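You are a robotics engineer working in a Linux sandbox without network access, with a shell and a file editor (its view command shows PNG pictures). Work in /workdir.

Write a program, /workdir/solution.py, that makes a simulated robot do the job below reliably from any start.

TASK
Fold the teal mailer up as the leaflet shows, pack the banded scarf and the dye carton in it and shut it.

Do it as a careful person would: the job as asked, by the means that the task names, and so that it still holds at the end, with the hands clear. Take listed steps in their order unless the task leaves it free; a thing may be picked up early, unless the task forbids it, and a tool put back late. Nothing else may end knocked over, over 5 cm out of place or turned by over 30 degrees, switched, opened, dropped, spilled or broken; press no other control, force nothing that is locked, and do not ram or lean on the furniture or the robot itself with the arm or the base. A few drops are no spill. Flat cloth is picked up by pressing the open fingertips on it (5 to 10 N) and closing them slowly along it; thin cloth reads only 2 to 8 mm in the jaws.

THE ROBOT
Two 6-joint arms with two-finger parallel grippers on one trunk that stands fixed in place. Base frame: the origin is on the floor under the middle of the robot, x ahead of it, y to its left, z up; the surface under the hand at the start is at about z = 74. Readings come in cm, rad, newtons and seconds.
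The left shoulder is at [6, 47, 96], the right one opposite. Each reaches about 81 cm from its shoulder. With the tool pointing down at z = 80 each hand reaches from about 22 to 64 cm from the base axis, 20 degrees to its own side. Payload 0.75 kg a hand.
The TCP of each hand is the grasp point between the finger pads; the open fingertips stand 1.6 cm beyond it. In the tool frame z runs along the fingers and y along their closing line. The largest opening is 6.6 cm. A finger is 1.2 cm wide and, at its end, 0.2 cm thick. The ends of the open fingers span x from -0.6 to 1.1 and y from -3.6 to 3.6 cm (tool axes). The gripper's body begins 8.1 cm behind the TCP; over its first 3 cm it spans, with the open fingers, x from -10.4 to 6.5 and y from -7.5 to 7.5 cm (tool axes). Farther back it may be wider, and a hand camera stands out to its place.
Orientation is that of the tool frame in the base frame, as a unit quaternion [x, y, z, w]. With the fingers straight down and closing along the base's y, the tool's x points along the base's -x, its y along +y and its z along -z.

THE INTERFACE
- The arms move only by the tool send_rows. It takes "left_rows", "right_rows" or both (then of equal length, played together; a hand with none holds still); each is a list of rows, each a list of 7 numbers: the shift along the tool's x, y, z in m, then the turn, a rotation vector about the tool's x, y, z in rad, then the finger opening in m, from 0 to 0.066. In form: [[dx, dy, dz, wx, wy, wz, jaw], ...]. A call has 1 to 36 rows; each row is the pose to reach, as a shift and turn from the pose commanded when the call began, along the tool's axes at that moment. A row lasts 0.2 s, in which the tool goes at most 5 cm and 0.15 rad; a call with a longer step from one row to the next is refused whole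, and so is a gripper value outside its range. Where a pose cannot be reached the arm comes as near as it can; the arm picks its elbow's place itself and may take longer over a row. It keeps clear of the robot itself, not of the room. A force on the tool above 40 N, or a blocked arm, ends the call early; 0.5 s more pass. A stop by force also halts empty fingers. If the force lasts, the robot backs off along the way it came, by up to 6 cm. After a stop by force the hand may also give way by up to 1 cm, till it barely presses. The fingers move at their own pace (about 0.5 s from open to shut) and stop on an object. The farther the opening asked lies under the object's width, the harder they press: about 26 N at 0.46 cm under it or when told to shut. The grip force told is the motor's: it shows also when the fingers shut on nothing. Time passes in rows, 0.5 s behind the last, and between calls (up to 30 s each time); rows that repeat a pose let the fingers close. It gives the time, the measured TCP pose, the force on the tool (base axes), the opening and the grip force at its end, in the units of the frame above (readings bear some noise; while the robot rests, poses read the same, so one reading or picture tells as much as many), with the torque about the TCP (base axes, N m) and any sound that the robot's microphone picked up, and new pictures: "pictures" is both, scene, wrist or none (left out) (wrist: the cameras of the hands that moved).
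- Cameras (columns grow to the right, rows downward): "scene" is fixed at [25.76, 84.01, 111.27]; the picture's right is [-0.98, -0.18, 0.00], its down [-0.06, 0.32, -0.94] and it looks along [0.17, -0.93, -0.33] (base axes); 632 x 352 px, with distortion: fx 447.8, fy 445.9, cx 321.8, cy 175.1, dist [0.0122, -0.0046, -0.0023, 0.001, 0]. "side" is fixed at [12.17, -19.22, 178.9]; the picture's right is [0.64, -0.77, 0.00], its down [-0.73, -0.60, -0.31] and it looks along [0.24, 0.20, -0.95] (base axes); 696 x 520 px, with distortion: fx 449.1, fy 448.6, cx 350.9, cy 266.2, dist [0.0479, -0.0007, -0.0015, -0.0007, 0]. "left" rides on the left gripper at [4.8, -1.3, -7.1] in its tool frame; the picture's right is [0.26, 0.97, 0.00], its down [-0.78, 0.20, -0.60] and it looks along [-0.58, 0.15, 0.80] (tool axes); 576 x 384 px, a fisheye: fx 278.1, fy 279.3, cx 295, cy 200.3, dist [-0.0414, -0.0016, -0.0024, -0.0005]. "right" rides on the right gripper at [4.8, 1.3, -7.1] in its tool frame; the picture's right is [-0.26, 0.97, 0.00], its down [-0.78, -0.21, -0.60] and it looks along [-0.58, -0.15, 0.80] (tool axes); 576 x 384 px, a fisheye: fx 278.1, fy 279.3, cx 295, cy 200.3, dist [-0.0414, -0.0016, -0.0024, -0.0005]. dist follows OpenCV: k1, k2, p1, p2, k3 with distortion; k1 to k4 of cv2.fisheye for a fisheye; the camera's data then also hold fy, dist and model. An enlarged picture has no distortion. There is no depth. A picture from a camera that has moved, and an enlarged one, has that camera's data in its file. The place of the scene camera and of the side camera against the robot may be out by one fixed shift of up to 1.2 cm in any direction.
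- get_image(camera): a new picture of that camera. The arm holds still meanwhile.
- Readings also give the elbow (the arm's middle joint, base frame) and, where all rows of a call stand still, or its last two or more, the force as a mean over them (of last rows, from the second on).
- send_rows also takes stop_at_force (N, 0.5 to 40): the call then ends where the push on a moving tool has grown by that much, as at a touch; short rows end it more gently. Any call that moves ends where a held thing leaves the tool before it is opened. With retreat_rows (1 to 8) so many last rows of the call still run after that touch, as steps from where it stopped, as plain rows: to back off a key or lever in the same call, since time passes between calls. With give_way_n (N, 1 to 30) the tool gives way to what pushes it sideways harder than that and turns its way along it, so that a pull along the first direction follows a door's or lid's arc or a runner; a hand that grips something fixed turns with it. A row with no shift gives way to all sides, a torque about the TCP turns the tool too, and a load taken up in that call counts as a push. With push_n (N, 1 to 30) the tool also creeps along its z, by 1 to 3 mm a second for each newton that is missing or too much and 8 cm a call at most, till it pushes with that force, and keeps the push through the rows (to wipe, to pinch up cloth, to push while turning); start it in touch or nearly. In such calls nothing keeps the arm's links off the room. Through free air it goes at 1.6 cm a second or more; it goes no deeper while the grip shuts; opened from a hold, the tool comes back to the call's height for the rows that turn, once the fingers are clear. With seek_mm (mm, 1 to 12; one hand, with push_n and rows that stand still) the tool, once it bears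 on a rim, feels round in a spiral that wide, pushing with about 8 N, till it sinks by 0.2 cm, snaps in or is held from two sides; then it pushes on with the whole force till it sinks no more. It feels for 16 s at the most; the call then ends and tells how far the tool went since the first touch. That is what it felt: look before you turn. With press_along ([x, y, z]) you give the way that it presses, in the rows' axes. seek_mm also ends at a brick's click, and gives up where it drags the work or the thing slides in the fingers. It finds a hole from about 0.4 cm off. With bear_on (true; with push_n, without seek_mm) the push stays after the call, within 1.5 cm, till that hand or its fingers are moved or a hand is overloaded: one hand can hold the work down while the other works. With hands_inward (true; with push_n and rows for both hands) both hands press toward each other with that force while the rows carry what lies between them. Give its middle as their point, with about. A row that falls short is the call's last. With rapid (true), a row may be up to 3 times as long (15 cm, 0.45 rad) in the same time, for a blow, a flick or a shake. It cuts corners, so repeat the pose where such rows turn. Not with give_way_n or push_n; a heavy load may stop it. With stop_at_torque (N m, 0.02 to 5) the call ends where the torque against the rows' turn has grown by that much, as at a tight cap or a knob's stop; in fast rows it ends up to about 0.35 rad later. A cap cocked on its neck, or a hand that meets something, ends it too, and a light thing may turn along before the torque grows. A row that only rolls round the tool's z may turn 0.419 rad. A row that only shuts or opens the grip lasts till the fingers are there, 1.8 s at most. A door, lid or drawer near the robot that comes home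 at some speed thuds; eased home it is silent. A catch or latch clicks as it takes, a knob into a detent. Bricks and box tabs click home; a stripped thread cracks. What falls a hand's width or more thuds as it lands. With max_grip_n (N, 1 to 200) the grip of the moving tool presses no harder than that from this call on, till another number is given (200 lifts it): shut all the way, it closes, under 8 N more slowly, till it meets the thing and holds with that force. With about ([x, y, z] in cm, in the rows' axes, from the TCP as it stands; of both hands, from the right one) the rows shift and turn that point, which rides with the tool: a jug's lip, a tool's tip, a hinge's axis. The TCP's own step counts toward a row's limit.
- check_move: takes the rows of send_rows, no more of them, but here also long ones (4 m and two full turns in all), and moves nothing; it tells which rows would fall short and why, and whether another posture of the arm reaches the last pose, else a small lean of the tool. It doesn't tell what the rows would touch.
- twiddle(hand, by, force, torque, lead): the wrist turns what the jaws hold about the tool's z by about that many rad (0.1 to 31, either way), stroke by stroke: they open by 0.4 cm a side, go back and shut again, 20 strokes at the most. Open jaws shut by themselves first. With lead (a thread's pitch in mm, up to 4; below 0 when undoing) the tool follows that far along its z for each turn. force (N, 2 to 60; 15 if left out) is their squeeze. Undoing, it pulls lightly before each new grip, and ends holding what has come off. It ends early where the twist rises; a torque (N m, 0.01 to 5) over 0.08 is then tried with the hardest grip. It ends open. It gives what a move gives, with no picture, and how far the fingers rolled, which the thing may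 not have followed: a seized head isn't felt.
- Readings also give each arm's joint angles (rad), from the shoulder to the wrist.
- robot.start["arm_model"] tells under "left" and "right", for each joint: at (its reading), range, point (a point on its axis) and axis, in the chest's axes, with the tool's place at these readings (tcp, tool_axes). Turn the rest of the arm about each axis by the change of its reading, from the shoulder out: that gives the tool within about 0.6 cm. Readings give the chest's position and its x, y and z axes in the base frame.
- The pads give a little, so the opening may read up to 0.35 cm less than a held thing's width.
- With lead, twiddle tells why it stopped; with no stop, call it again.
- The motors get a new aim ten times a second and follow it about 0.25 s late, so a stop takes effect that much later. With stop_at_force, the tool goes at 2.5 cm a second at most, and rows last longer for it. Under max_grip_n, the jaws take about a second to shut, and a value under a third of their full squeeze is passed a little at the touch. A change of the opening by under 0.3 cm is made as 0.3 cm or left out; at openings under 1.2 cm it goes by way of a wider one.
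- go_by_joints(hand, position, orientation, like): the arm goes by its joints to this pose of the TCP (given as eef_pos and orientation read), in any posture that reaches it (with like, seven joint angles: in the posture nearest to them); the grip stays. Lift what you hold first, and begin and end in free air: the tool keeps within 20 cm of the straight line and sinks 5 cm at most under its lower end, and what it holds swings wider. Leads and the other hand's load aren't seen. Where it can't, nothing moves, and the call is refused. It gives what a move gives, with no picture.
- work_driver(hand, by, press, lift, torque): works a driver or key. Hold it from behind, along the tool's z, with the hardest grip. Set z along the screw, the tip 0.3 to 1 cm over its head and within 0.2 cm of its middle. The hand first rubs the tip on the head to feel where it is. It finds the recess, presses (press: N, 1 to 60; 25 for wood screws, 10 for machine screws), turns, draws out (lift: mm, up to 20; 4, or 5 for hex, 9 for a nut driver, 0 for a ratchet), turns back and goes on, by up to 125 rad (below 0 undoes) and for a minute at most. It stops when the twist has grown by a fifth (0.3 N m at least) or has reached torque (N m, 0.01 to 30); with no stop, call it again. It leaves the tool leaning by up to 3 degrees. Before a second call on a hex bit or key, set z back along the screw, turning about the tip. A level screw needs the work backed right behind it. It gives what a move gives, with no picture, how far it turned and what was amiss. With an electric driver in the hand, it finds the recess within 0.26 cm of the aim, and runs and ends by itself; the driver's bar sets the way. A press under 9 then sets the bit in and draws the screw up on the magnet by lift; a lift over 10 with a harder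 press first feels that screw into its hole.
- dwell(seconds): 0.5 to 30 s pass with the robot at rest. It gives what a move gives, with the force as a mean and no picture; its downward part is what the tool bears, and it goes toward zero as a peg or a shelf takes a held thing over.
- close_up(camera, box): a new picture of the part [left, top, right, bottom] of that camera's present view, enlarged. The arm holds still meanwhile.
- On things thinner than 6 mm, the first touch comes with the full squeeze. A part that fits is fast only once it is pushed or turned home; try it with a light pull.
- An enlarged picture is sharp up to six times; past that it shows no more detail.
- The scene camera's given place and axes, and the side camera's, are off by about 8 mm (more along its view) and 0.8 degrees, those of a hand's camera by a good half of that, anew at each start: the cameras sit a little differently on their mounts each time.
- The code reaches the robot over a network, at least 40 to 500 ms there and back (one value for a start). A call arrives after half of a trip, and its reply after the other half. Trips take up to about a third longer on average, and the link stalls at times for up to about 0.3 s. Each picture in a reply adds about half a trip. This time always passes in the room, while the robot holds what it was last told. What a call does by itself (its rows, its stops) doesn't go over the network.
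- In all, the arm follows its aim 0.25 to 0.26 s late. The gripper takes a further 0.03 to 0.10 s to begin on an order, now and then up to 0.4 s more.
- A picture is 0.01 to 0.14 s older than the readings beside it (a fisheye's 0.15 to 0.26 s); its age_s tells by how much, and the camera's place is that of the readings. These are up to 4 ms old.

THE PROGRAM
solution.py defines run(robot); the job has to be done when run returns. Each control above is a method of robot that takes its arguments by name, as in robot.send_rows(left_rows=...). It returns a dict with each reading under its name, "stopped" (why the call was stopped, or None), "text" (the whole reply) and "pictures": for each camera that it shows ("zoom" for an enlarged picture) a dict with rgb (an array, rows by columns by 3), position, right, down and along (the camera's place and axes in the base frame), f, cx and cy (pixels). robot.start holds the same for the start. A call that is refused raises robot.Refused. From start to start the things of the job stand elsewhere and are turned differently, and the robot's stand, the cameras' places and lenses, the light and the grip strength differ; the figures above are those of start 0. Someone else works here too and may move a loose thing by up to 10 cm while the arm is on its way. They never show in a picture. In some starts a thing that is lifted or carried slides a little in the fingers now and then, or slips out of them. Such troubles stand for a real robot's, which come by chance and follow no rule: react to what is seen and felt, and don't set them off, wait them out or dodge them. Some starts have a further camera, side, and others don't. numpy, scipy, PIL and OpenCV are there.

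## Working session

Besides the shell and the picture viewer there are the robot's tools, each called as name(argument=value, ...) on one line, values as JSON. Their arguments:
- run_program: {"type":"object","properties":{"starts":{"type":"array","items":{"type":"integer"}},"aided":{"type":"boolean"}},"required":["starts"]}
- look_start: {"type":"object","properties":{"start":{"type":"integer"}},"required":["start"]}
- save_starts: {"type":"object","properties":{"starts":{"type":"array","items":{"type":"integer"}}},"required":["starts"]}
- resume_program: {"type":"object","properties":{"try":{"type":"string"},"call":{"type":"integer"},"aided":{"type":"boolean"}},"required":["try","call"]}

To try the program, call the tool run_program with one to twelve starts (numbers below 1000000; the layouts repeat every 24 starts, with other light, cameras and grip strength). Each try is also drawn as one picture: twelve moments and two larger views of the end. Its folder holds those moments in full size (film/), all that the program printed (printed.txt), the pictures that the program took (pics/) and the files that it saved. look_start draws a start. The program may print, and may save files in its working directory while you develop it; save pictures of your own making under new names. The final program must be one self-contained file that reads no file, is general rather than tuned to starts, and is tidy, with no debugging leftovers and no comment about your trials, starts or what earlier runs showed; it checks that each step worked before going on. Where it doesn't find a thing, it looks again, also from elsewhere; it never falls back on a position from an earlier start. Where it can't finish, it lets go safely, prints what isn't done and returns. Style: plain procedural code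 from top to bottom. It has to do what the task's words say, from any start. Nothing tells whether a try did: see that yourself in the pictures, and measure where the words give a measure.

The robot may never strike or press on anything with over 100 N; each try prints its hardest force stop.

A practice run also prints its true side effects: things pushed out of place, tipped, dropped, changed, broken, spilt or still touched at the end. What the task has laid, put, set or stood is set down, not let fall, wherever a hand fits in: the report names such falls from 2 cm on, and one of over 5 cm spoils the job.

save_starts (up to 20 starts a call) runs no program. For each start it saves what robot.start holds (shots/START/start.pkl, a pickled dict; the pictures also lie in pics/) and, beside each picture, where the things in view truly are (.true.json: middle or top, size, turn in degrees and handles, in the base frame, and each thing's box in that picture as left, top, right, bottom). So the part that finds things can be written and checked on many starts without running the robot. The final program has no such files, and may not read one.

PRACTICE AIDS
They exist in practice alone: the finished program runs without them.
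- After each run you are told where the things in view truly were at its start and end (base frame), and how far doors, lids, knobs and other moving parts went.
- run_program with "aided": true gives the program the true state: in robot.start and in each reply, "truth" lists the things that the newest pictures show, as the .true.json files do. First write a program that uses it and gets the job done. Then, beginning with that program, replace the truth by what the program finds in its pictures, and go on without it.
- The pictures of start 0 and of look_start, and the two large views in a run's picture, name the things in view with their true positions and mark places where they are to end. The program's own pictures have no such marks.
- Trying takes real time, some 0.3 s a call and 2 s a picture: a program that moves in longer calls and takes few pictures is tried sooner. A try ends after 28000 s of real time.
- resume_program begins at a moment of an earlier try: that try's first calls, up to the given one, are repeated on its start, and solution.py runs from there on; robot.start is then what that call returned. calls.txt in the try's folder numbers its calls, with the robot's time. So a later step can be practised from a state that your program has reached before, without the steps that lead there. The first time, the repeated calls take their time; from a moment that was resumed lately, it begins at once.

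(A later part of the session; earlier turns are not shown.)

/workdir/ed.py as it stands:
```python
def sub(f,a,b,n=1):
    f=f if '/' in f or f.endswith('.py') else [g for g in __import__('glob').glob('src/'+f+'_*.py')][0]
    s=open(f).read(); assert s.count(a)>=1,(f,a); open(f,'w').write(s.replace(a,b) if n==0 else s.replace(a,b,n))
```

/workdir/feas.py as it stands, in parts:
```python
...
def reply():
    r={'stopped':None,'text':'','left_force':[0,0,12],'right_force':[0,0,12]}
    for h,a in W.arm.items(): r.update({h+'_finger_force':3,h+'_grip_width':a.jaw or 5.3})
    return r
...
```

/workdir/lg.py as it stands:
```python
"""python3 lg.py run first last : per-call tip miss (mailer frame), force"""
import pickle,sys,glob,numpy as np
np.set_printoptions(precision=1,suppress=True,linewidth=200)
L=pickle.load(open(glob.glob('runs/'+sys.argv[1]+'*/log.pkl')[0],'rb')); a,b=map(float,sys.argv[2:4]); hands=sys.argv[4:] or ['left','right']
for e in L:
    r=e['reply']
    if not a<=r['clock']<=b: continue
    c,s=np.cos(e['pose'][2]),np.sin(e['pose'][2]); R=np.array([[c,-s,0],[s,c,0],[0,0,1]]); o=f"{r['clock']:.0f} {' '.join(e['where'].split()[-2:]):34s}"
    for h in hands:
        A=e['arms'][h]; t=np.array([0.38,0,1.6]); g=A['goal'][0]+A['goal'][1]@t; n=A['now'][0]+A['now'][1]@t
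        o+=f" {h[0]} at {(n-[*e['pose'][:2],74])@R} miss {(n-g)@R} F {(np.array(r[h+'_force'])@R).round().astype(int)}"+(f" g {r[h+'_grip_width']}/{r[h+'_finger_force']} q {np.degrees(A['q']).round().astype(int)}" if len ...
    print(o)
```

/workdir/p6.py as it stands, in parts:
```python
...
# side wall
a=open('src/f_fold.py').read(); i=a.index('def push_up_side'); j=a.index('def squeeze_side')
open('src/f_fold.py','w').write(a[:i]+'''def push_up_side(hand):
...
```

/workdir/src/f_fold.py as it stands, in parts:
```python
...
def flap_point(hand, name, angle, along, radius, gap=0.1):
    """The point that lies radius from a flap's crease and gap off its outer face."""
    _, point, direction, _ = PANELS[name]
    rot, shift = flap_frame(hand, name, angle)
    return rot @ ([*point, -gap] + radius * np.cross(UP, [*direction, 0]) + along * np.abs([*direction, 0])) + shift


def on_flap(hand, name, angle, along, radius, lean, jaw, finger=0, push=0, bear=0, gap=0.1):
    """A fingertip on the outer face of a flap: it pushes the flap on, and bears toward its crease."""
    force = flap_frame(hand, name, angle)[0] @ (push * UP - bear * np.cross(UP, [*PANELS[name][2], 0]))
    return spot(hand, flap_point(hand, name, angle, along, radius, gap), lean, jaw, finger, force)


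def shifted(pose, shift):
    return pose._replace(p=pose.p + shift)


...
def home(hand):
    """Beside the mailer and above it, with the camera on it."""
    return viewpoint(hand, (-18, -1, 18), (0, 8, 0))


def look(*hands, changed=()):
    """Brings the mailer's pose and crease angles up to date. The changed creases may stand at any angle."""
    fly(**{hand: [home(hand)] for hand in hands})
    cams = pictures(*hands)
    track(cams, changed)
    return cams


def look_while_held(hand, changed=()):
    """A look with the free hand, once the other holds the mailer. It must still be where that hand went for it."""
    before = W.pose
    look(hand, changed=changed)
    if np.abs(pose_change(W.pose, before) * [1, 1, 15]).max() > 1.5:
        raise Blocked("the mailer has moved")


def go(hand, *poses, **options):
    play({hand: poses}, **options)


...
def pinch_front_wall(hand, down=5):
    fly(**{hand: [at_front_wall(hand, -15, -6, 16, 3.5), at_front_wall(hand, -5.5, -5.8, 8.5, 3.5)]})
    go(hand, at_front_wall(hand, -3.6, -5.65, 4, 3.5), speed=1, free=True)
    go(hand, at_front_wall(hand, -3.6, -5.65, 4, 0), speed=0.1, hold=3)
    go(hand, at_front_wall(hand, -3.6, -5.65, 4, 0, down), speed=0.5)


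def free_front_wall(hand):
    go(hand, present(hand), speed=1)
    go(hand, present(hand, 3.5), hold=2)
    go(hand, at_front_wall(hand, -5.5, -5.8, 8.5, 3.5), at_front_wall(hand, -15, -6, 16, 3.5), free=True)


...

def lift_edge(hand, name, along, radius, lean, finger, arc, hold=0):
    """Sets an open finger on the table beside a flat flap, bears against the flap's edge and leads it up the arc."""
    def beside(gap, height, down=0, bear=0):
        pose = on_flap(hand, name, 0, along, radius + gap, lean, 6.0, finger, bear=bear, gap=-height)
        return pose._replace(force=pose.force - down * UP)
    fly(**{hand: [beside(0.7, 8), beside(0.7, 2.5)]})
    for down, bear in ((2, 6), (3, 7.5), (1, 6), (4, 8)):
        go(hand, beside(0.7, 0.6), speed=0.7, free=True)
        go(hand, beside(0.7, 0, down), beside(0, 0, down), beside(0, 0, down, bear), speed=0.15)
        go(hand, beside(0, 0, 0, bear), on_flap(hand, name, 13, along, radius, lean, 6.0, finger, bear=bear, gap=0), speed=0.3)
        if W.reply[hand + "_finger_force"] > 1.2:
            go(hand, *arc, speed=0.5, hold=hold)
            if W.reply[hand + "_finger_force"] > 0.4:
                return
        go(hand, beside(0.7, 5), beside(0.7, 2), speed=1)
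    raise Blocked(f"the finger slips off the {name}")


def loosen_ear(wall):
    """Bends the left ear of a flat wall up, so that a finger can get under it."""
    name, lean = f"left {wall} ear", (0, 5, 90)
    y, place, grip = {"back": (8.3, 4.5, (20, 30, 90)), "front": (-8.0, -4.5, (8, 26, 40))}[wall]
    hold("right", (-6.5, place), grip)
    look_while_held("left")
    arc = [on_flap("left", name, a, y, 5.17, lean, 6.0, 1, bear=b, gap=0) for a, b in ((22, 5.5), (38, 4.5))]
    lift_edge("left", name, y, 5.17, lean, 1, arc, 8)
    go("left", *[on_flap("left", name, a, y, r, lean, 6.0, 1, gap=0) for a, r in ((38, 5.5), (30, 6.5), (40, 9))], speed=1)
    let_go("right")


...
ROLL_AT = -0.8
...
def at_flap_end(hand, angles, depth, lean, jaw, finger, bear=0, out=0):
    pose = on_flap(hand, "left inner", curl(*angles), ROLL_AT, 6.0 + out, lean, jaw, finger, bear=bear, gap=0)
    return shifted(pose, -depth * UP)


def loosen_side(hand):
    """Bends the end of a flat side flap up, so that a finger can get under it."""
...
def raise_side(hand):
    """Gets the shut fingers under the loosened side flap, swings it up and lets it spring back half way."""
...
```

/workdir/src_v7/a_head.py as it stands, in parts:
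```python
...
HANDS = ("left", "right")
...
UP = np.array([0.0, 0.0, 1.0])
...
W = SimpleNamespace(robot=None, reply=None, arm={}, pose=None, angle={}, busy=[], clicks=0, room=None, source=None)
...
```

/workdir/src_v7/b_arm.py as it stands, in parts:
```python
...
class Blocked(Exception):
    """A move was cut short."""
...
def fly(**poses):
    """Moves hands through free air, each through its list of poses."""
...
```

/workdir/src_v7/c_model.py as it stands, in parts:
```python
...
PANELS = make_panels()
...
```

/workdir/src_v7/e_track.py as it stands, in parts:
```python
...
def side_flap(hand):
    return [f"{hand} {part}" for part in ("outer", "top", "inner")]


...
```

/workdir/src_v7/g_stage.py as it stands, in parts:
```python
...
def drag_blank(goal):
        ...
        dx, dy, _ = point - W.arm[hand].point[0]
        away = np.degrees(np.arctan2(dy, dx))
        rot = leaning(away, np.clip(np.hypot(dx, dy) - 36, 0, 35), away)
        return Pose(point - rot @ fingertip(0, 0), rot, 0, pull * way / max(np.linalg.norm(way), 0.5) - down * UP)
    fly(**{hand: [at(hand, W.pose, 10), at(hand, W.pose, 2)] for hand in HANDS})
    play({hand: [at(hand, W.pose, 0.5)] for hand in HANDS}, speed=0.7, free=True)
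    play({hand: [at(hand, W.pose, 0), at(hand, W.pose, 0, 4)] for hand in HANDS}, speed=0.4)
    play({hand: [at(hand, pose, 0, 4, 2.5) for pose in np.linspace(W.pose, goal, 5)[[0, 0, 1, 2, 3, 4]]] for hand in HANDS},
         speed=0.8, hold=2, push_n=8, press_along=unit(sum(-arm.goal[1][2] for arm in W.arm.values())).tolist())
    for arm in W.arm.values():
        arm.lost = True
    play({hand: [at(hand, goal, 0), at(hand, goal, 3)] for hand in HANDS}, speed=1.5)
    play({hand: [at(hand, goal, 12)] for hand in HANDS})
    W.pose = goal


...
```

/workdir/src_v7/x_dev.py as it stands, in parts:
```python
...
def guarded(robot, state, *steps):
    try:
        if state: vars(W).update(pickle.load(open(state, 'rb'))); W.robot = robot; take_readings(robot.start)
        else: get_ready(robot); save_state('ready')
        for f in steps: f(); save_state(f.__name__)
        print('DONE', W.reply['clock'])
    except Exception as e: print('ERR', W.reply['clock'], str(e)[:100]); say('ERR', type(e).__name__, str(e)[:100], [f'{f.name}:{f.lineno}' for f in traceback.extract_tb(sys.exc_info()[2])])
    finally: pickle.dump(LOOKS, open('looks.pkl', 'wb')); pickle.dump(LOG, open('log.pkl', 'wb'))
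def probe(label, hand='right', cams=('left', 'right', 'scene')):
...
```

resume_program(try="079_start58", call=333, aided=true)

```text
start 58: the program ran to its end; ended at 993 s after 35 calls; force stops 0; side effects: order box front is still touched; picture: runs/080_start58/film.png
truly, at the start (base frame, cm): teal mailer middle [35.9, 11.1, 74.1], turned -84.0 degrees; banded scarf middle [57.0, -16.2, 75.8], turned -71.0 degrees; teal mailer inside top [36.3, 11.2, 74.3], turned -84.0 degrees; dye carton middle [47.4, -18.8, 75.8], turned -80.0 degrees; teal mailer left outer wall middle [34.5, 23.5, 74.1], turned to -0.0 degrees (shut 90.0, open 0.0); teal mailer left back ear middle [43.2, 23.5, 74.1], turned to 0.0 degrees (shut 90.0, open 0.0); teal mailer left wall top middle [34.1, 27.0, 74.1], turned to 0.0 degrees (shut 90.0, open 0.0); teal mailer back wall middle [44.6, 12.1, 74.1], turned to -0.0 degrees (shut 90.0, open 0.0); teal mailer left front ear middle [26.0, 21.6, 74.1], turned to -0.0 degrees (shut 90.0, open 0.0); teal mailer left inner wall middle [33.7, 30.4, 74.1], turned to 0.0 degrees (shut 90.0, open 0.0); teal mailer front wall middle [27.2, 10.2, 74.1], turned to 0.0 degrees (shut 90.0, open 0.0); teal mailer left lid wing middle [52.1, 23.5, 74.1], turned to 0.0 degrees (shut 90.0, open 0.0); teal mailer lid middle [53.2, 13.0, 74.1], turned to -0.0 degrees (shut 90.0, open 0.0); teal mailer right outer wall middle [37.2, -1.3, 74.1], turned to -0.0 degrees (shut 90.0, open 0.0); teal mailer right back ear middle [45.7, 0.6, 74.1], turned to 0.0 degrees (shut 90.0, open 0.0); teal mailer right front ear middle [28.5, -1.3, 74.1], turned to -0.0 degrees (shut 90.0, open 0.0)
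truly, at the end (base frame, cm): teal mailer middle [36.6, 6.1, 74.2], turned -80.0 degrees; banded scarf middle [57.0, -16.2, 75.8], turned -71.0 degrees; teal mailer inside top [37.0, 6.1, 74.3], turned -80.0 degrees; dye carton middle [47.4, -18.8, 75.8], turned -80.0 degrees; teal mailer left inner wall middle [33.3, 25.2, 74.2], turned to 0.1 degrees (shut 90.0, open 0.0); teal mailer front wall middle [31.1, 5.1, 77.3], turned to 90.2 degrees (shut 90.0, open 0.0); teal mailer right front ear middle [35.1, -3.4, 77.2], turned to 89.6 degrees (shut 90.0, open 0.0); teal mailer left wall top middle [33.9, 21.8, 74.2], turned to -0.5 degrees (shut 90.0, open 0.0); teal mailer right inner wall middle [38.1, -2.5, 77.3], turned to 85.7 degrees (shut 90.0, open 0.0); teal mailer right wall top middle [38.2, -2.8, 80.4], turned to 93.7 degrees (shut 90.0, open 0.0); teal mailer right outer wall middle [38.2, -3.2, 77.3], turned to 89.6 degrees (shut 90.0, open 0.0); teal mailer left outer wall middle [34.5, 18.4, 74.2], turned to 0.3 degrees (shut 90.0, open 0.0); teal mailer right back ear middle [41.3, -2.3, 77.2], turned to 89.5 degrees (shut 90.0, open 0.0); teal mailer left front ear middle [32.0, 14.1, 77.2], turned to 96.8 degrees (shut 90.0, open 0.0); teal mailer back wall middle [42.3, 7.0, 77.3], turned to 88.8 degrees (shut 90.0, open 0.0); teal mailer left back ear middle [38.4, 15.0, 77.2], turned to 100.6 degrees (shut 90.0, open 0.0)
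truly, parts that move: teal mailer left outer wall turns from 90 (shut) to 0 (open) degrees: -0 at the start, -0 to 0.5 on the way, 0.3 at the end; teal mailer left back ear turns from 90 (shut) to 0 (open) degrees: 0 at the start, -51.1 to 168.9 on the way, 100.6 at the end; teal mailer left wall top turns from 90 (shut) to 0 (open) degrees: 0 at the start, -0.8 to 1.3 on the way, -0.5 at the end; teal mailer back wall turns from 90 (shut) to 0 (open) degrees: -0 at the start, -0 to 144.9 on the way, 88.8 at the end; teal mailer left front ear turns from 90 (shut) to 0 (open) degrees: -0 at the start, -22.1 to 162.7 on the way, 96.8 at the end; teal mailer left inner wall turns from 90 (shut) to 0 (open) degrees: 0 at the start, 0 to 1 on the way, 0.1 at the end; teal mailer front wall turns from 90 (shut) to 0 (open) degrees: 0 at the start, 0 to 145.9 on the way, 90.2 at the end; teal mailer left lid wing turns from 90 (shut) to 0 (open) degrees: 0 at the start, -0.5 to 0.2 on the way, -0.4 at the end
DONE 993.1
```

```bash
cd /workdir; cat runs/080_start58/log.txt | cut -c1-200
```

```text
[944] step1/look_while_held (36.8,6.1,-80)  ERR (0.2,0.1,-0) 
[947] DOWN 2
[948] above outer tip [-23.07  -0.8    0.27] F [0. 1. 5.] g 5.88 0.0
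[950] touch outer tip [-23.06  -0.82   0.01] F [-1.  0. 17.] g 5.91 0.8
[951] slid outer tip [-23.06  -0.81  -0.02] F [-18.  -9.  21.] g 6.02 4.8
[953] bear3 outer tip [-23.05  -0.82  -0.  ] F [-20.  -6.  21.] g 6.1 6.9
[954] bear3 down0 outer tip [-23.    -0.74   0.02] F [-21.  -8.  20.] g 6.13 8.2
[956] bear6 down0 outer tip [-22.49  -0.71   0.02] F [-16.  -4.  12.] g 6.08 6.2
[959] DOWN 0
[960] above outer tip [-22.86  -0.79   0.45] F [2. 1. 4.] g 5.88 0.2
[962] touch outer tip [-22.97  -0.77   0.  ] F [-2. -3. 13.] g 5.91 1.2
[963] slid outer tip [-22.92  -0.72   0.01] F [-18.  -7.  16.] g 6.02 4.2
[965] bear3 outer tip [-22.76  -0.72   0.05] F [-16.  -4.  21.] g 6.1 7.3
[966] bear3 down0 outer tip [-22.73  -0.73   0.05] F [-15.  -5.  20.] g 6.08 6.2
[967] bear6 down0 outer tip [-22.49  -0.71   0.02] F [-20.  -6.  11.] g 6.08 6.3
[970] DOWN 1
[971] above outer tip [-23.06  -0.65   0.44] F [0. 1. 6.] g 5.88 0.1
[973] touch outer tip [-23.11  -0.67  -0.02] F [-1.  1. 19.] g 5.94 1.8
[974] slid outer tip [-23.04  -0.63   0.01] F [-18.  -7.  18.] g 6.02 4.5
[976] bear3 outer tip [-22.49  -0.62  -0.  ] F [-14.  -6.  13.] g 5.99 3.4
[977] bear3 down0 outer tip [-22.5   -0.62  -0.01] F [-16.  -7.  14.] g 6.05 5.6
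[978] bear6 down0 outer tip [-22.43  -0.61   0.02] F [-20.  -4.  10.] g 6.1 7.5
[981] DOWN 3
[982] above outer tip [-22.99  -0.73   0.48] F [1. 2. 4.] g 5.88 0.0
[984] touch outer tip [-23.04  -0.67   0.  ] F [-3. -0. 23.] g 5.94 0.7
[986] slid outer tip [-22.99  -0.66   0.  ] F [-18.  -8.  23.] g 6.02 5.1
[987] bear3 outer tip [-23.    -0.66   0.02] F [-19.  -5.  21.] g 6.08 7.2
[989] bear3 down0 outer tip [-22.71  -0.62   0.02] F [-10.  -4.   3.] g 5.94 1.0
[990] bear6 down0 outer tip [-22.48  -0.67  -0.01] F [-22.  -8.  12.] g 6.1 7.2
[993] STATE step1 real 1436
```

```bash
cd /workdir; cat > /tmp/e.py <<'EOF'
from ed import sub
s=open('src/f_fold.py').read(); a=s.index('def lift_edge'); b=s.index('def loosen_ear')
new='''def lift_edge(hand, name, along, radius, lean, finger, arc, hold=0):
    """Sets an open finger on the table beside a low flap, bears against the flap's edge and leads it up the arc."""
    def beside(gap, height, down=0, bear=0, angle=0):
        angles = {**dict.fromkeys(PANELS, 0), name: angle}
        pose = on_flap(hand, name, angles, along, radius + gap, lean, 6.0, finger, bear=bear, gap=-height)
        return pose._replace(force=pose.force - down * UP)

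    def deeper(pose):
        return shifted(pose, rise * pose.rot[:, 2])
    rise = np.clip(flap_point(hand, name, {}, along, radius, 0)[2], 0.15, 1.5)
    fly(**{hand: [beside(0.7, 8), beside(0.7, 2.5)]})
    for down, bear in ((2, 6), (3, 7.5), (1, 6), (4, 8)):
        go(hand, beside(0.7, 0.6), speed=0.7, free=True)
        go(hand, beside(0.7, 0, down), beside(0, 0, down), beside(0, 0, down / 2, bear), speed=0.15)
        go(hand, beside(0, 0, 0, bear), deeper(beside(0, 0, 0, bear, 13 + np.degrees(rise / radius))), speed=0.3)
        if W.reply[hand + "_finger_force"] > 1.2:
            go(hand, *map(deeper, arc), speed=0.5, hold=hold)
            break
        go(hand, beside(0.7, 5), beside(0.7, 2), speed=1)
    if W.reply[hand + "_finger_force"] < 0.4:
        raise Blocked("the finger slips off the flap's edge")


'''
open('src/f_fold.py','w').write(s[:a]+new+s[b:])
sub('g','speed=0.8, hold=2, push_n=8','speed=0.45, hold=2, push_n=8')
EOF
PYTHONPATH=. python3 /tmp/e.py
cat > exp/e56.py <<'EOF'
def step0():
    hand='left'
    pinch_front_wall('right'); look_while_held(hand)
    arc = [at_flap_end(hand, (0, top, inner), 0, (0, tilt, -85), 6.0, -1, bear) for top, inner, tilt, bear in ((12, 14, 8, 5.5), (13, 27, 14, 5))]
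    lift_edge(hand, "left inner", ROLL_AT, 6.0, (0, 5, -85), -1, arc)
    back_off_ = _back_off; back_off_(); look(*HANDS, changed=side_flap(hand)); probe('pre', 'left')
def step1():
    hand='left'
    pinch_front_wall('right'); look_while_held(hand)
    loosen_side(hand); probe('loosened', 'left')
    raise_side(hand); fly(left=[home(hand)]); free_front_wall('right'); look(*HANDS, changed=side_flap(hand))
def run(robot):
    W.bias = np.zeros(3)
    guarded(robot,'/workdir/runs/079_start58/left.state',step0,step1)
EOF
./build.sh exp/e56.py
```

```text
(no output)
```

resume_program(try="079_start58", call=333, aided=true)

```text
start 58: the program ran to its end; ended at 1034 s after 48 calls; force stops 0; side effects: none; picture: runs/081_start58/film.png
truly, at the start (base frame, cm): teal mailer middle [35.9, 11.1, 74.1], turned -84.0 degrees; banded scarf middle [57.0, -16.2, 75.8], turned -71.0 degrees; teal mailer inside top [36.3, 11.2, 74.3], turned -84.0 degrees; dye carton middle [47.4, -18.8, 75.8], turned -80.0 degrees; teal mailer left outer wall middle [34.5, 23.5, 74.1], turned to -0.0 degrees (shut 90.0, open 0.0); teal mailer left back ear middle [43.2, 23.5, 74.1], turned to 0.0 degrees (shut 90.0, open 0.0); teal mailer left wall top middle [34.1, 27.0, 74.1], turned to 0.0 degrees (shut 90.0, open 0.0); teal mailer back wall middle [44.6, 12.1, 74.1], turned to -0.0 degrees (shut 90.0, open 0.0); teal mailer left front ear middle [26.0, 21.6, 74.1], turned to -0.0 degrees (shut 90.0, open 0.0); teal mailer left inner wall middle [33.7, 30.4, 74.1], turned to 0.0 degrees (shut 90.0, open 0.0); teal mailer front wall middle [27.2, 10.2, 74.1], turned to 0.0 degrees (shut 90.0, open 0.0); teal mailer left lid wing middle [52.1, 23.5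, 74.1], turned to 0.0 degrees (shut 90.0, open 0.0); teal mailer lid middle [53.2, 13.0, 74.1], turned to -0.0 degrees (shut 90.0, open 0.0); teal mailer right outer wall middle [37.2, -1.3, 74.1], turned to -0.0 degrees (shut 90.0, open 0.0); teal mailer right back ear middle [45.7, 0.6, 74.1], turned to 0.0 degrees (shut 90.0, open 0.0); teal mailer right front ear middle [28.5, -1.3, 74.1], turned to -0.0 degrees (shut 90.0, open 0.0)
truly, at the end (base frame, cm): teal mailer middle [36.8, 5.9, 74.1], turned -81.0 degrees; banded scarf middle [57.0, -16.2, 75.8], turned -71.0 degrees; teal mailer inside top [37.2, 6.0, 74.3], turned -81.0 degrees; dye carton middle [47.4, -18.8, 75.8], turned -80.0 degrees; teal mailer right lid wing middle [44.3, -3.5, 86.0], turned to 0.0 degrees (shut 90.0, open 0.0); teal mailer left lid wing middle [40.9, 17.3, 86.0], turned to -0.4 degrees (shut 90.0, open 0.0); teal mailer left inner wall middle [34.0, 22.5, 80.5], turned to 26.7 degrees (shut 90.0, open 0.0); teal mailer right wall top middle [38.3, -3.0, 80.4], turned to 93.6 degrees (shut 90.0, open 0.0); teal mailer left wall top middle [34.3, 20.8, 77.6], turned to 3.1 degrees (shut 90.0, open 0.0); teal mailer right outer wall middle [38.3, -3.3, 77.3], turned to 89.6 degrees (shut 90.0, open 0.0); teal mailer right inner wall middle [38.2, -2.6, 77.3], turned to 85.7 degrees (shut 90.0, open 0.0); teal mailer right front ear middle [35.2, -3.5, 77.1], turned to 89.5 degrees (shut 90.0, open 0.0); teal mailer left outer wall middle [34.8, 17.8, 75.8], turned to 30.9 degrees (shut 90.0, open 0.0); teal mailer left front ear middle [32.3, 14.0, 77.1], turned to 96.7 degrees (shut 90.0, open 0.0); teal mailer right back ear middle [41.4, -2.4, 77.2], turned to 89.5 degrees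 (shut 90.0, open 0.0); teal mailer tuck flap middle [42.8, 6.9, 94.2], turned to -0.0 degrees (shut 90.0, open 0.0)
truly, parts that move: teal mailer left outer wall turns from 90 (shut) to 0 (open) degrees: -0 at the start, -0 to 67.2 on the way, 30.9 at the end; teal mailer left back ear turns from 90 (shut) to 0 (open) degrees: 0 at the start, 0 to 100.6 on the way, 100.6 at the end; teal mailer left wall top turns from 90 (shut) to 0 (open) degrees: 0 at the start, -0.6 to 15.3 on the way, 3.1 at the end; teal mailer back wall turns from 90 (shut) to 0 (open) degrees: -0 at the start, -0 to 88.8 on the way, 88.8 at the end; teal mailer left front ear turns from 90 (shut) to 0 (open) degrees: -0 at the start, -0 to 96.8 on the way, 96.7 at the end; teal mailer left inner wall turns from 90 (shut) to 0 (open) degrees: 0 at the start, 0 to 52.6 on the way, 26.7 at the end; teal mailer front wall turns from 90 (shut) to 0 (open) degrees: 0 at the start, 0 to 90.6 on the way, 90.4 at the end; teal mailer left lid wing turns from 90 (shut) to 0 (open) degrees: 0 at the start, -0.4 to 0 on the way, -0.4 at the end
DONE 1033.8
```

```bash
cd /workdir; cat runs/081_start58/log.txt | cut -c1-200; python3 lg.py 081 940 1100 left | grep lift_edge
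```

```text
[944] step0/look_while_held (36.8,6.1,-80)  ERR (0.2,0.1,0) 
[972] step0 (36.8,6.0,-81) lo=-2 lt=-1 li=11 ERR (0.2,0.2,-0) 
[972] PROBE pre lo=0.0 lt=-0.1 li=7.3 back=88.9 front=90.0 lbe=100.6 lfe=96.8 tip [-17.9  -1.1  18.2] F [-5. -5. -2.] g 6.61 0.1 tilt 0 [74.0, 74.3] clicks 2
[972] STATE step0 real 69
[988] step1/look_while_held (36.9,5.9,-80)  ERR (0.2,0.0,0) 
[1004] PROBE loosened lo=0.1 lt=0.6 li=9.4 back=88.8 front=90.5 lbe=100.6 lfe=96.8 tip [-20.3  -0.3   4.1] F [2. 1. 5.] g 5.99 0.0 tilt 0 [74.0, 74.3] clicks 2
[1034] step1 (37.0,6.1,-80) lo=29 lt=10 li=23 ERR (0.2,0.2,0) lt+7
[1034] STATE step1 real 154
947 lift_edge:886 fly:297              l at [-20.   -0.5   2.8] miss [-0.  0.  0.] F [1 1 5] g 5.88/0.0 q [  37   18  126    5   32 -134]
948 step0:1740 lift_edge:888           l at [-20.   -0.5   0.8] miss [-0.1  0.  -0.1] F [3 1 4] g 5.88/0.1 q [  37   22  126    6   29 -135]
953 step0:1740 lift_edge:889           l at [-19.3  -0.4   0.2] miss [-0.1  0.1 -0. ] F [-18  -4  11] g 6.1/7.4 q [  38   23  125    5   28 -134]
955 step0:1740 lift_edge:890           l at [-19.3  -0.5   1.2] miss [-0.2  0.1 -0.4] F [-12   1  -9] g 6.05/6.0 q [  38   21  125    5   30 -133]
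957 step0:1740 lift_edge:892           l at [-17.9  -0.5   4.5] miss [ 0.   0.  -0.2] F [ 1  4 -4] g 5.94/2.2 q [  36   15  128   19   28 -148]
991 lift_edge:886 fly:297              l at [-20.   -0.5   2.8] miss [-0.1 -0.   0. ] F [1 1 5] g 5.99/0.1 q [  38   18  126    5   32 -134]
992 loosen_side:1043 lift_edge:888     l at [-20.1  -0.7   0.8] miss [-0.2 -0.1 -0.1] F [-1 -3  5] g 5.99/0.1 q [  37   22  126    6   29 -135]
997 loosen_side:1043 lift_edge:889     l at [-19.3  -0.5   0.3] miss [-0.  0. -0.] F [-13  -4  11] g 6.19/6.3 q [  38   23  125    6   29 -134]
999 loosen_side:1043 lift_edge:890     l at [-19.1  -0.4   1.4] miss [-0.1  0.1 -0.2] F [-11   0  -8] g 6.13/4.5 q [  38   22  124    6   31 -134]
1002 loosen_side:1043 lift_edge:892     l at [-16.4  -0.5   5.4] miss [-0.1  0.1 -0.4] F [ 5  9 -5] g 6.05/1.3 q [  36   15  127   25   28 -153]
```

```bash
cd /workdir; cat src/d_cal.py src/h_find.py src/i_pack.py
```

```text
# ---------------------------------------------------------------- seeing the fingers and the flat blank

def finger_corners(jaw, s):
    """Corners of the last 3.2 cm of a finger in the tool frame: four at its end, four behind."""
    y = jaw / 2
    return np.array([(0.87, y, 1.6), (0.87, y + 0.21, 1.6), (-0.11, y + 0.21, 1.6), (-0.11, y, 1.6),
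                     (1.52, y + 0.31, -1.6), (1.52, y + 1.57, -1.6), (-1.25, y + 1.57, -1.6),
                     (-1.25, y + 0.31, -1.6)]) * [1, s, 1]


def finger_silhouette(jaw, eye):
    """Points on the fingers' outline as seen from eye, with the edge's direction and the way out of the finger."""
    faces = [(0, 1, 2, 3), (0, 1, 5, 4), (1, 2, 6, 5), (2, 3, 7, 6), (3, 0, 4, 7)]
    found = []
    for s in (1, -1):
        c = finger_corners(jaw, s)
        facing = []
        for f in faces:
            n = np.cross(c[f[2]] - c[f[0]], c[f[3]] - c[f[1]])
            facing.append(n @ (c[f[0]] - c.mean(0)) * (n @ (eye - c[f[0]])) > 0)
        for i in range(5):
            for j in range(i):
                ends = c[sorted(set(faces[i]) & set(faces[j]))]
                if len(ends) == 2 and facing[i] != facing[j] and np.linalg.norm(ends[1] - ends[0]) > 0.5:
                    along = unit(ends[1] - ends[0])
                    found += [(p, along, unit(p - c.mean(0)))
                              for p in np.linspace(ends[0] + 0.15 * along, ends[1] - 0.15 * along, 12)]
    return [np.array(a) for a in zip(*found)]


def edge_normals(cam, points, along, outward):
    uv = project(cam, points)
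    n = (project(cam, points + 0.02 * along) - uv)[:, ::-1] * [1, -1]
    n /= np.linalg.norm(n, axis=1)[:, None] + 1e-9
    return uv, n * np.sign(np.sum(n * (project(cam, points + 0.02 * outward) - uv), 1))[:, None]


def find_drop(image, uv, normal, reach, ratio):
    """Where, within reach pixels along each normal, the image falls most steeply to under ratio of its value."""
    steps = np.arange(-reach - 3, reach + 3.1, 0.5)
    profile = sample(image, uv[:, None] + steps[None, :, None] * normal[:, None])
    fall = profile[:, :-4] - profile[:, 4:]
    score = fall[:, 4:-4] * (profile[:, 10:-2] < ratio * profile[:, :-12]) / (1 + (steps[6:-6] / reach) ** 2)
    k, i = score.argmax(1) + 4, np.arange(len(uv))
    a, b, c = fall[i, k - 1], fall[i, k], fall[i, k + 1]
    shift = steps[k + 2] + np.clip(0.25 * (a - c) / np.minimum(a - 2 * b + c, -1e-3), -0.5, 0.5)
    return uv + shift[:, None] * normal, score.max(1)


def align_camera(cam, points, seen, normal, weight, scale, stiffness, home=None):
    """Moves the camera so that the points fall on the edges seen. Gives it, the misses and the information matrix."""
    for _ in range(3):
        miss = np.sum((project(cam, points) - seen) * normal, 1)
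        jac = np.array([np.sum((project(nudged(cam, d), points) - seen) * normal, 1) - miss
                        for d in np.eye(6) * 1e-4]).T / 1e-4
        w = weight / (1 + (miss / scale) ** 2)
        info = jac.T @ (jac * w[:, None])
        away = np.r_[cam["position"] - home["position"], turn_of(cam["R"] @ home["R"].T)] if home else np.zeros(6)
        cam = nudged(cam, -np.linalg.solve(info + np.diag(stiffness), jac.T @ (w * miss) + stiffness * away))
    return cam, miss, info


def fit_mount(hand):
    """Finds the hand camera's true place in the tool frame from the fingers in its picture; the best fit so far is kept."""
    arm, home = W.arm[hand], camera_of(W.reply["pictures"][hand])
    rot = Rotation.from_quat(W.reply[hand + "_orientation"]).as_matrix()
    home.update(position=rot.T @ (home["position"] - W.reply[hand + "_eef_pos"]), R=rot.T @ home["R"])
    bright = cv2.GaussianBlur(home["rgb"][..., 1].astype(np.float32), (0, 0), 0.6)
    for guess in np.vstack([np.zeros(3), np.diag([0.8, 0.5, 0.8]), -np.diag([0.8, 0.5, 0.8])]):
        cam = dict(home, position=home["position"] + guess)
        for reach in (30, 25, 15, 8, 4, 3, 2):
            points, along, outward = finger_silhouette(W.reply[hand + "_grip_width"], cam["position"])
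            uv, normal = edge_normals(cam, points, along, outward)
            seen, score = find_drop(bright, uv, -normal, reach, 0.65)
            cam, miss, _ = align_camera(cam, points, seen, normal, score > 12, reach / 4,
                                        np.array([0.25, 0.25, 0.25, 1e4, 1e4, 1e4]), home)
        agreeing = np.mean((score > 12) / (1 + miss ** 2))
        if agreeing > arm.mount[2]:
            arm.mount = cam["position"], cam["R"], agreeing


def hand_camera(hand, picture):
    p, rot = tool_pose(hand)
    place, axes, _ = W.arm[hand].mount
    return dict(picture, position=p + rot @ place, R=rot @ axes)


def fit_flat(cam, pose, reaches=(30, 20, 12, 8, 5, 3, 3)):
    """The camera's true place against the flat blank, how many edge points agree, and the information matrix."""
    rgb = cv2.GaussianBlur(cam["rgb"].astype(np.float32), (0, 0), 0.7)
    teal, bright = np.clip(rgb[..., 1] - rgb[..., 0], 0, None), rgb.max(2)
    points, outward = in_world(FLAT_POINTS, pose), FLAT_NORMALS @ mailer_axes(pose).T
    for reach in reaches:
        uv, normal = edge_normals(cam, points, np.cross(UP, outward), outward)
        seen, score = find_drop(teal, uv, normal, reach, 0.45)
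        good = ((score > 10) & (seen > 3).all(1) & (seen < np.array(teal.shape[::-1]) - 4).all(1)
                & (sample(bright, seen + 7 * normal) > 60))
        cam, miss, info = align_camera(cam, points, seen, normal, good, reach / 5, np.array([5, 5, 5, 500, 500, 500.0]))
    return cam, int((good & (np.abs(miss) < 1)).sum()), info


def pictures(*hands):
    play({hand: [Pose(*W.arm[hand].goal, W.arm[hand].jaw, W.arm[hand].force)] for hand in hands}, pictures="wrist")
    return [hand_camera(hand, W.reply["pictures"][hand]) for hand in hands]


def colours(cam):
    """Which pixels show the teal card, and which the wooden table."""
    r, g, b = cv2.split(cv2.GaussianBlur(cam["rgb"].astype(np.float32), (0, 0), 0.8))
    warmth = (r - b) / (r + b + 20) * (r > 70)
    return (g - r > 0.17 * (g + r + 10)) & (b < 1.25 * g), warmth > 0.55 * np.median(np.r_[warmth[warmth > 0.12], 0.25])


def pick(image, uv):
    """The image's nearest pixels, and 0 outside it."""
    u, v = np.rint(uv[..., 0]).astype(int), np.rint(uv[..., 1]).astype(int)
    return np.pad(image, 1)[np.clip(v + 1, 0, image.shape[0] + 1), np.clip(u + 1, 0, image.shape[1] + 1)]


def search_pose(cams):
    """The pose, anywhere before the robot, at which most of the mailer falls on teal and least on the table."""
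    points = folded(SURFACE, W.angle)
    signs = [cv2.blur(np.subtract(*colours(cam), dtype=np.float32), (5, 5)) for cam in cams]

    def ranked(xs, ys, yaws, stride):
        places = np.array([(x, y, 0) for x in xs for y in ys])
        found = []
        for yaw in yaws:
            world = in_world(points[::stride], (0, 0, yaw)) + places[:, None]
            score = sum(pick(sign, project(cam, world)).mean(1) for cam, sign in zip(cams, signs))
            found.append((score.max() / len(cams), (*places[score.argmax(), :2], yaw)))
        return sorted(found, reverse=True)
    steps = np.linspace(-1, 1, 7)
    coarse = ranked(np.arange(20, 54, 2.0), np.arange(-20, 42, 2.0), np.radians(np.arange(-270, 90, 10)), 3)
    score, pose = max(ranked(x + 2 * steps, y + 2 * steps, yaw + 0.1 * steps, 1)[0] for _, (x, y, yaw) in coarse[:5])
    return np.array(pose), score


def fit_arms(views):
    """The joints' offsets and the blank's pose that best explain where the hands were seen to be against the blank."""
    def misses(x):
        out = [3 * x[3:], 0.01 * (x[:3] - W.pose)]
        for hand, q, p, rot in views:
            p1, r1 = forward(W.arm[hand], q + x[3:].reshape(2, 6)[HANDS.index(hand)])[:2]
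            out += [p1 - in_world(p, x[:3]), 10 * turn_of(r1 @ (mailer_axes(x[:3]) @ rot).T)]
        return np.concatenate(out)
    fit = least_squares(misses, np.r_[W.pose, W.arm["left"].offset, W.arm["right"].offset], loss="soft_l1", f_scale=0.3)
    W.pose = fit.x[:3]
    for arm, offset in zip(W.arm.values(), fit.x[3:].reshape(2, 6)):
        p, rot = forward(arm, inverse(arm, *arm.goal, arm.q + arm.offset)[0] - arm.offset + offset)[:2]
        arm.goal, arm.offset = (p, rot), offset
    return np.sqrt(np.mean(fit.fun[15:] ** 2))


def sight_blank(hand, cam):
    """The hand's joints and its true pose in the mailer's frame, from its picture of the flat blank; None if unsure."""
    arm, pose = W.arm[hand], W.pose
    true, count, _ = fit_flat(cam, pose)
    if count < 250:
        found = search_pose([cam])[0]
        again, more, _ = fit_flat(cam, found)
        if more > count:
            true, count, pose = again, more, found
    rot = true["R"] @ arm.mount[1].T
    place = (true["position"] - rot @ arm.mount[0] - in_world([0, 0, 0], pose)) @ mailer_axes(pose)
    return (hand, arm.q.copy(), place, mailer_axes(pose).T @ rot) if count > 120 else None


# ---------------------------------------------------------------- finding the goods
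# A thing's place is the middle of its top face and the way of its length: x, y, z, yaw.

Goods = namedtuple("Goods", "name length width height pale")      # pale: where, along its length, its top is pale
SCARF = Goods("banded scarf", 11.3, 5.3, 1.9, (-1.97, 1.97))
CARTON = Goods("dye carton", 9.0, 5.2, 1.8, (-2.3, 4.5))


def markings(goods, cam):
    """Which pixels show the scarf's blue and purple or the carton's yellow, and how pale each pixel is."""
    r, g, b = cv2.split(cv2.GaussianBlur(cam["rgb"].astype(np.float32), (0, 0), 0.8))
    if goods is SCARF:
        return (b > 1.3 * g) & (b - np.minimum(r, g) > 30), b / 200
    return (r + b < 1.67 * g) & (r > 0.95 * g) & (g > 70), b / 200


def search_thing(goods, cams):
    """The place on the table at which the pictures best show the thing's markings, and how well they do."""
    cells = np.dstack([CELLS[60:260], np.full(CELLS[60:260].shape[:2], TABLE + 2.5)])
    coloured, pale = np.float32(np.max([[pick(image, project(cam, cells)) for image in markings(goods, cam)] for cam in cams], 0))
    dx, dy = np.mgrid[-30:31, -30:31] / 4
    found = []
    for yaw in np.radians(np.arange(0, 360, 10)):
        u, v = dx * np.cos(yaw) + dy * np.sin(yaw), dy * np.cos(yaw) - dx * np.sin(yaw)
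        beyond = np.maximum(np.abs(u) - goods.length / 2, np.abs(v) - goods.width / 2)
        on_pale = (goods.pale[0] < u) & (u < goods.pale[1])
        ends, middle, ring = (zone / zone.sum() for zone in ((beyond < 0) & ~on_pale, (beyond < 0) & on_pale, (0 < beyond) & (beyond < 1)))
        match = cv2.filter2D(coloured, -1, ends - middle - ring)
        score = match * (1 + cv2.filter2D(pale, -1, middle - ring))
        found.append((score.max(), *cells.reshape(-1, 3)[score.argmax()], yaw))
    return np.array(max(found)[1:]), max(found)[0]


def fit_thing(goods, cams, place):
    """Moves the place until the outline of the thing's top, and that of its pale part, lie on edges in the pictures."""
    lines = [(u, v, 1, 0) for u in {-goods.length / 2, *goods.pale, goods.length / 2} for v in np.linspace(-2.3, 2.3, 15)]
    lines += [(u * goods.length, s * goods.width / 2, 0, 1) for s in (-1, 1) for u in np.linspace(-0.47, 0.47, 30)]
    points, normals = (np.insert(a, 2, 0, 1) for a in np.hsplit(np.array(lines), 2))
    points = points + np.multiply.outer([[0.07, 0.2, 0.45], [-0.07, -0.2, -0.45]], normals)
    images = [(prepared(cam)["known"], *cv2.split(cv2.GaussianBlur(cam["rgb"].astype(np.float32), (0, 0), 1.0))) for cam in cams]

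    def cost(x):
        total = 0
        for cam, (known, *channels) in zip(cams, images):
            uv = project(cam, points @ turn(x[3] * UP).T + x[:3])
            step = np.linalg.norm([np.subtract(*sample(channel, uv)) for channel in channels], axis=0)
            total -= np.mean(np.where(sample(known, uv).min(0) > 0, np.tanh(step / 70), 0.3), axis=1) @ [2, 1, 1]
        return total + 0.01 * (x[2] - place[2]) ** 2
    starts = [place + [*turn(place[3] * UP) @ [u, v, 0], 0] for u in (0, -1, 1, -2, 2) for v in (-0.3, 0.3)]
    return min((minimize(cost, x, method="Nelder-Mead", options=dict(
        initial_simplex=np.vstack([x, x + np.diag([0.4, 0.4, 0.6, 0.08])]), xatol=0.01, fatol=1e-3)) for x in starts),
        key=lambda fit: fit.fun).x


def find_thing(goods, cams):
    """The thing's place, or None if the pictures do not show it."""
    place, score = search_thing(goods, cams)
    if score < 0.2:
        return None
    return fit_thing(goods, [cam for cam in cams if pick(markings(goods, cam)[1], project(cam, place[:3])) > 0.3] or cams, place)


# ---------------------------------------------------------------- packing

GRIP_DEPTH = 1.1


def over_thing(place, lean, height, jaw, ahead=-1.0):
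    """The right hand's pose with the fingertips height over a thing's top. The lean is an azimuth and a tilt."""
    rot = leaning(*lean, lean[0] + 180)
    return Pose(place[:3] + about(UP, lean[0]) @ [ahead, 0, height] - rot @ fingertip(jaw, 0), rot, jaw)


def strain(pose):
    """How ill a pose suits the right arm's joints."""
    q, miss, twist = posture(W.arm["right"], pose)
    return 30 * miss + 0.4 * twist + 0.5 * max(0, np.degrees(q[1]) - 63) + 0.3 * abs(q[5])


def nearness(pose):
    """How far the hand's body comes too near to the mailer, or to the robot's own bench."""
    card = (in_world(folded(SURFACE, W.angle)) - pose.p) @ pose.rot
    gap = np.linalg.norm(np.maximum(np.abs(card - [-2, 0, -14]) - [8.5, 7.5, 6], 0), axis=1).min()
    x, _, z = pose.p + pose.rot @ [-10.4, 0, -9]
    return max(0, 3 - gap) + max(0, min(21 - x, TABLE + 12 - z))


def best_lean(place):
    """The lean along the thing's length that suits the hand both where the thing lies and in the box."""
    in_box = {tilt: strain(spot("right", (-1.7, 0, 1), (0, tilt, 180), 0)) + tilt / 10 for tilt in (11, 16, 21, 26)}

    def cost(lean):
        pose = over_thing(place, lean, -GRIP_DEPTH, OPEN)
        return in_box[lean[1]] + 2 * strain(pose) + 2 * nearness(pose)
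    return min(((np.degrees(place[3]) + flip, tilt) for flip in (0, 180) for tilt in in_box), key=cost)


def take_thing(goods, place):
    """Looks at the thing from close by, grips it across its width and lifts it. Gives how it sits in the hand."""
    for _ in range(4):
        lean = best_lean(place)
        fly(right=[over_thing(place, lean, 10, OPEN), over_thing(place, lean, 4, OPEN, 0.5)])
        before, place = place, find_thing(goods, pictures("right"))
        if place is None:
            break
        turned = (np.degrees(place[3]) - lean[0] + 90) % 180 - 90
        if np.linalg.norm(place[:2] - before[:2]) < 1.5 and abs(turned) < 10:
            lean = lean[0] + turned, lean[1]
            go("right", over_thing(place, lean, 0.7, OPEN), speed=0.8, free=True)
            go("right", over_thing(place, lean, -GRIP_DEPTH, OPEN), speed=0.5, hold=1)
            go("right", over_thing(place, lean, -GRIP_DEPTH, 0), hold=6, max_grip_n=12)
            if abs(W.reply["right_grip_width"] - goods.width) > 0.7:
                break
            (p, rot), W.source = W.arm["right"].goal, present("right")
            go("right", over_thing(place, lean, 2, 0), speed=0.8, carrying=True)
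            return (place[:3] - p) @ rot, turn(place[3] * UP)[:, 0] @ rot, lean[1]
    raise Blocked(f"the hand misses the {goods.name}")


def put_thing(goods, floor, middle, axis, tilt):
    """Carries the thing over the side wall, sees how it sits in the jaws and sets it down at the height floor."""
    def at(x, y, bottom, jaw=0):
        return spot("right", (x, y, bottom + goods.height - GRIP_DEPTH), (0, tilt, 180), jaw)
    clear, loose = at(-26, -3.5, 4), goods.width + 0.6
    play({"right": flight("right", clear._replace(rot=W.arm["right"].goal[1]), clear)}, speed=2, spin=0.1, free=True, carrying=True)
    go("right", at(-18.5, -3, 7.8), at(-1.7, -3, 7.8), speed=1.5, free=True, carrying=True)
    cams, (p, rot) = pictures("right"), tool_pose("right")
    place = fit_thing(goods, cams, np.r_[p + rot @ middle, np.arctan2(*(rot @ axis)[1::-1])])
    x = np.clip(in_mailer(place[:3])[0] - 0.7, -2.5, 2.5) - 1.7
    if abs(W.reply["right_grip_width"] - goods.width) > 1:
        raise Blocked(f"the {goods.name} has slipped out")
    y = -0.15 * floor - 0.1
    go("right", at(x, -1.4, 7.4), at(x, -1.4, 5), at(x, y, floor), speed=0.6, hold=2, carrying=True)
    if tool_pose("right")[0][2] > W.arm["right"].goal[0][2] + 1.7:
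        raise Blocked(f"the {goods.name} catches on the box")
    go("right", at(x, y, floor, loose), hold=4)
    go("right", at(x, -0.9, 4.5, loose), at(x, -1.4, 7, loose), at(x, -3, 8.5, OPEN), speed=0.7, max_grip_n=200)
    fly(right=[spot("right", (-16, -4, 16), (0, 8, 90), OPEN)])


def put_back():
    """Carries what the right hand holds back to where it lay, low over the table."""
    p, rot = W.arm["right"].goal
    if in_mailer(p)[0] < 20:
        x = in_mailer(p)[0]
        go("right", *[Pose(in_world(k), rot, 0) for k in ((x, -1.4, 8), (x, -3, 10.5), (20, -3, 10.5), (27, -3.5, 6.5))], speed=1.2)
    play({"right": flight("right", shifted(W.source, 3 * UP))}, speed=2, spin=0.1)
    go("right", W.source, speed=0.5)


def seek_thing(goods):
    """Looks over the table, from more places if need be, and notes anew where it is free."""
    cams = survey(-28, -12)
    map_table(cams)
    place = find_thing(goods, cams)
    if place is None:
        place = find_thing(goods, survey(2, -42))
    if place is None:
        raise Stuck(f"the {goods.name} is not to be seen")
    return place


def pack(goods, floor):
    """Puts the thing in the box, again if need be, until it is seen there."""
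    for _ in range(5):
        place = seek_thing(goods)
        try:
            stage(-88, 14.5)
            hold_side_wall("left", 10)
            look_while_held("right")
            put_thing(goods, floor, *take_thing(goods, place))
            let_go("left")
        except Blocked:
            back_off()
        place = find_thing(goods, look(*HANDS))
        if place is not None and (np.abs(in_mailer(place[:3])[:2]) < (7, 4.5)).all():
            return
    raise Stuck(f"the {goods.name} does not get into the box")
```

```bash
cd /workdir; python3 - <<'EOF'
from PIL import Image
import glob
ims=[]
for s in range(48,60):
    im=Image.open(f'runs/079_start{s}/film.png'); f=sorted(glob.glob(f'runs/079_start{s}/film/*'))
    if s==48: print(f, [Image.open(x).size for x in f[-3:]])
EOF
ls runs/079_start48/pics | tail -5; python3 -m pyflakes --version; python3 -m pycodestyle --version
```

```text
['runs/079_start48/film/00_0s.png', 'runs/079_start48/film/01_43s.png', 'runs/079_start48/film/02_86s.png', 'runs/079_start48/film/03_128s.png', 'runs/079_start48/film/04_185s.png', 'runs/079_start48/film/05_259s.png', 'runs/079_start48/film/06_449s.png', 'runs/079_start48/film/07_623s.png', 'runs/079_start48/film/08_814s.png', 'runs/079_start48/film/09_959s.png', 'runs/079_start48/film/10_1142s.png', 'runs/079_start48/film/11_1333s.png'] [(640, 400), (640, 400), (640, 400)]
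511_left.png
523_left.json
523_left.png
523_right.json
523_right.png
python3.13: No module named pyflakes
python3.13: No module named pycodestyle
```

```bash
cd /workdir; cat > ends.py <<'EOF'
"""python3 ends.py PREFIX : the last left and right hand pictures of each try, cropped round the teal"""
import sys,glob,cv2,numpy as np
tiles=[]
for d in sorted(glob.glob(f'runs/{sys.argv[1]}_*'),key=lambda d:int(d.split('start')[1])):
    row=[]
    for cam in ('left','right'):
        f=sorted(glob.glob(f'{d}/pics/*_{cam}.png'),key=lambda f:int(f.split('/')[-1].split('_')[0]))[-1]; im=cv2.imread(f); b,g,r=cv2.split(im.astype(float))
        m=np.uint8((g-r>0.17*(g+r+10))&(b<1.25*g)); n,l,s,c=cv2.connectedComponentsWithStats(cv2.morphologyEx(m,cv2.MORPH_CLOSE,np.ones((7,7)))); x,y=c[1+s[1:,4].argmax()].astype(int)
        t=np.pad(im,((100,100),(100,100),(0,0)))[y+5:y+195,x+5:x+195]; t=cv2.resize(np.uint8(255*(t/255.)**0.7),(260,260),interpolation=cv2.INTER_CUBIC)
        cv2.putText(t,d.split('start')[1],(4,20),0,0.7,(0,0,255),2); row.append(t)
    tiles.append(np.hstack(row))
while len(tiles)%3: tiles.append(0*tiles[0])
cv2.imwrite('pics/ends.png',np.vstack([np.hstack(tiles[i:i+3]) for i in range(0,len(tiles),3)]))
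EOF
python3 ends.py 079
```

```text
(no output)
```

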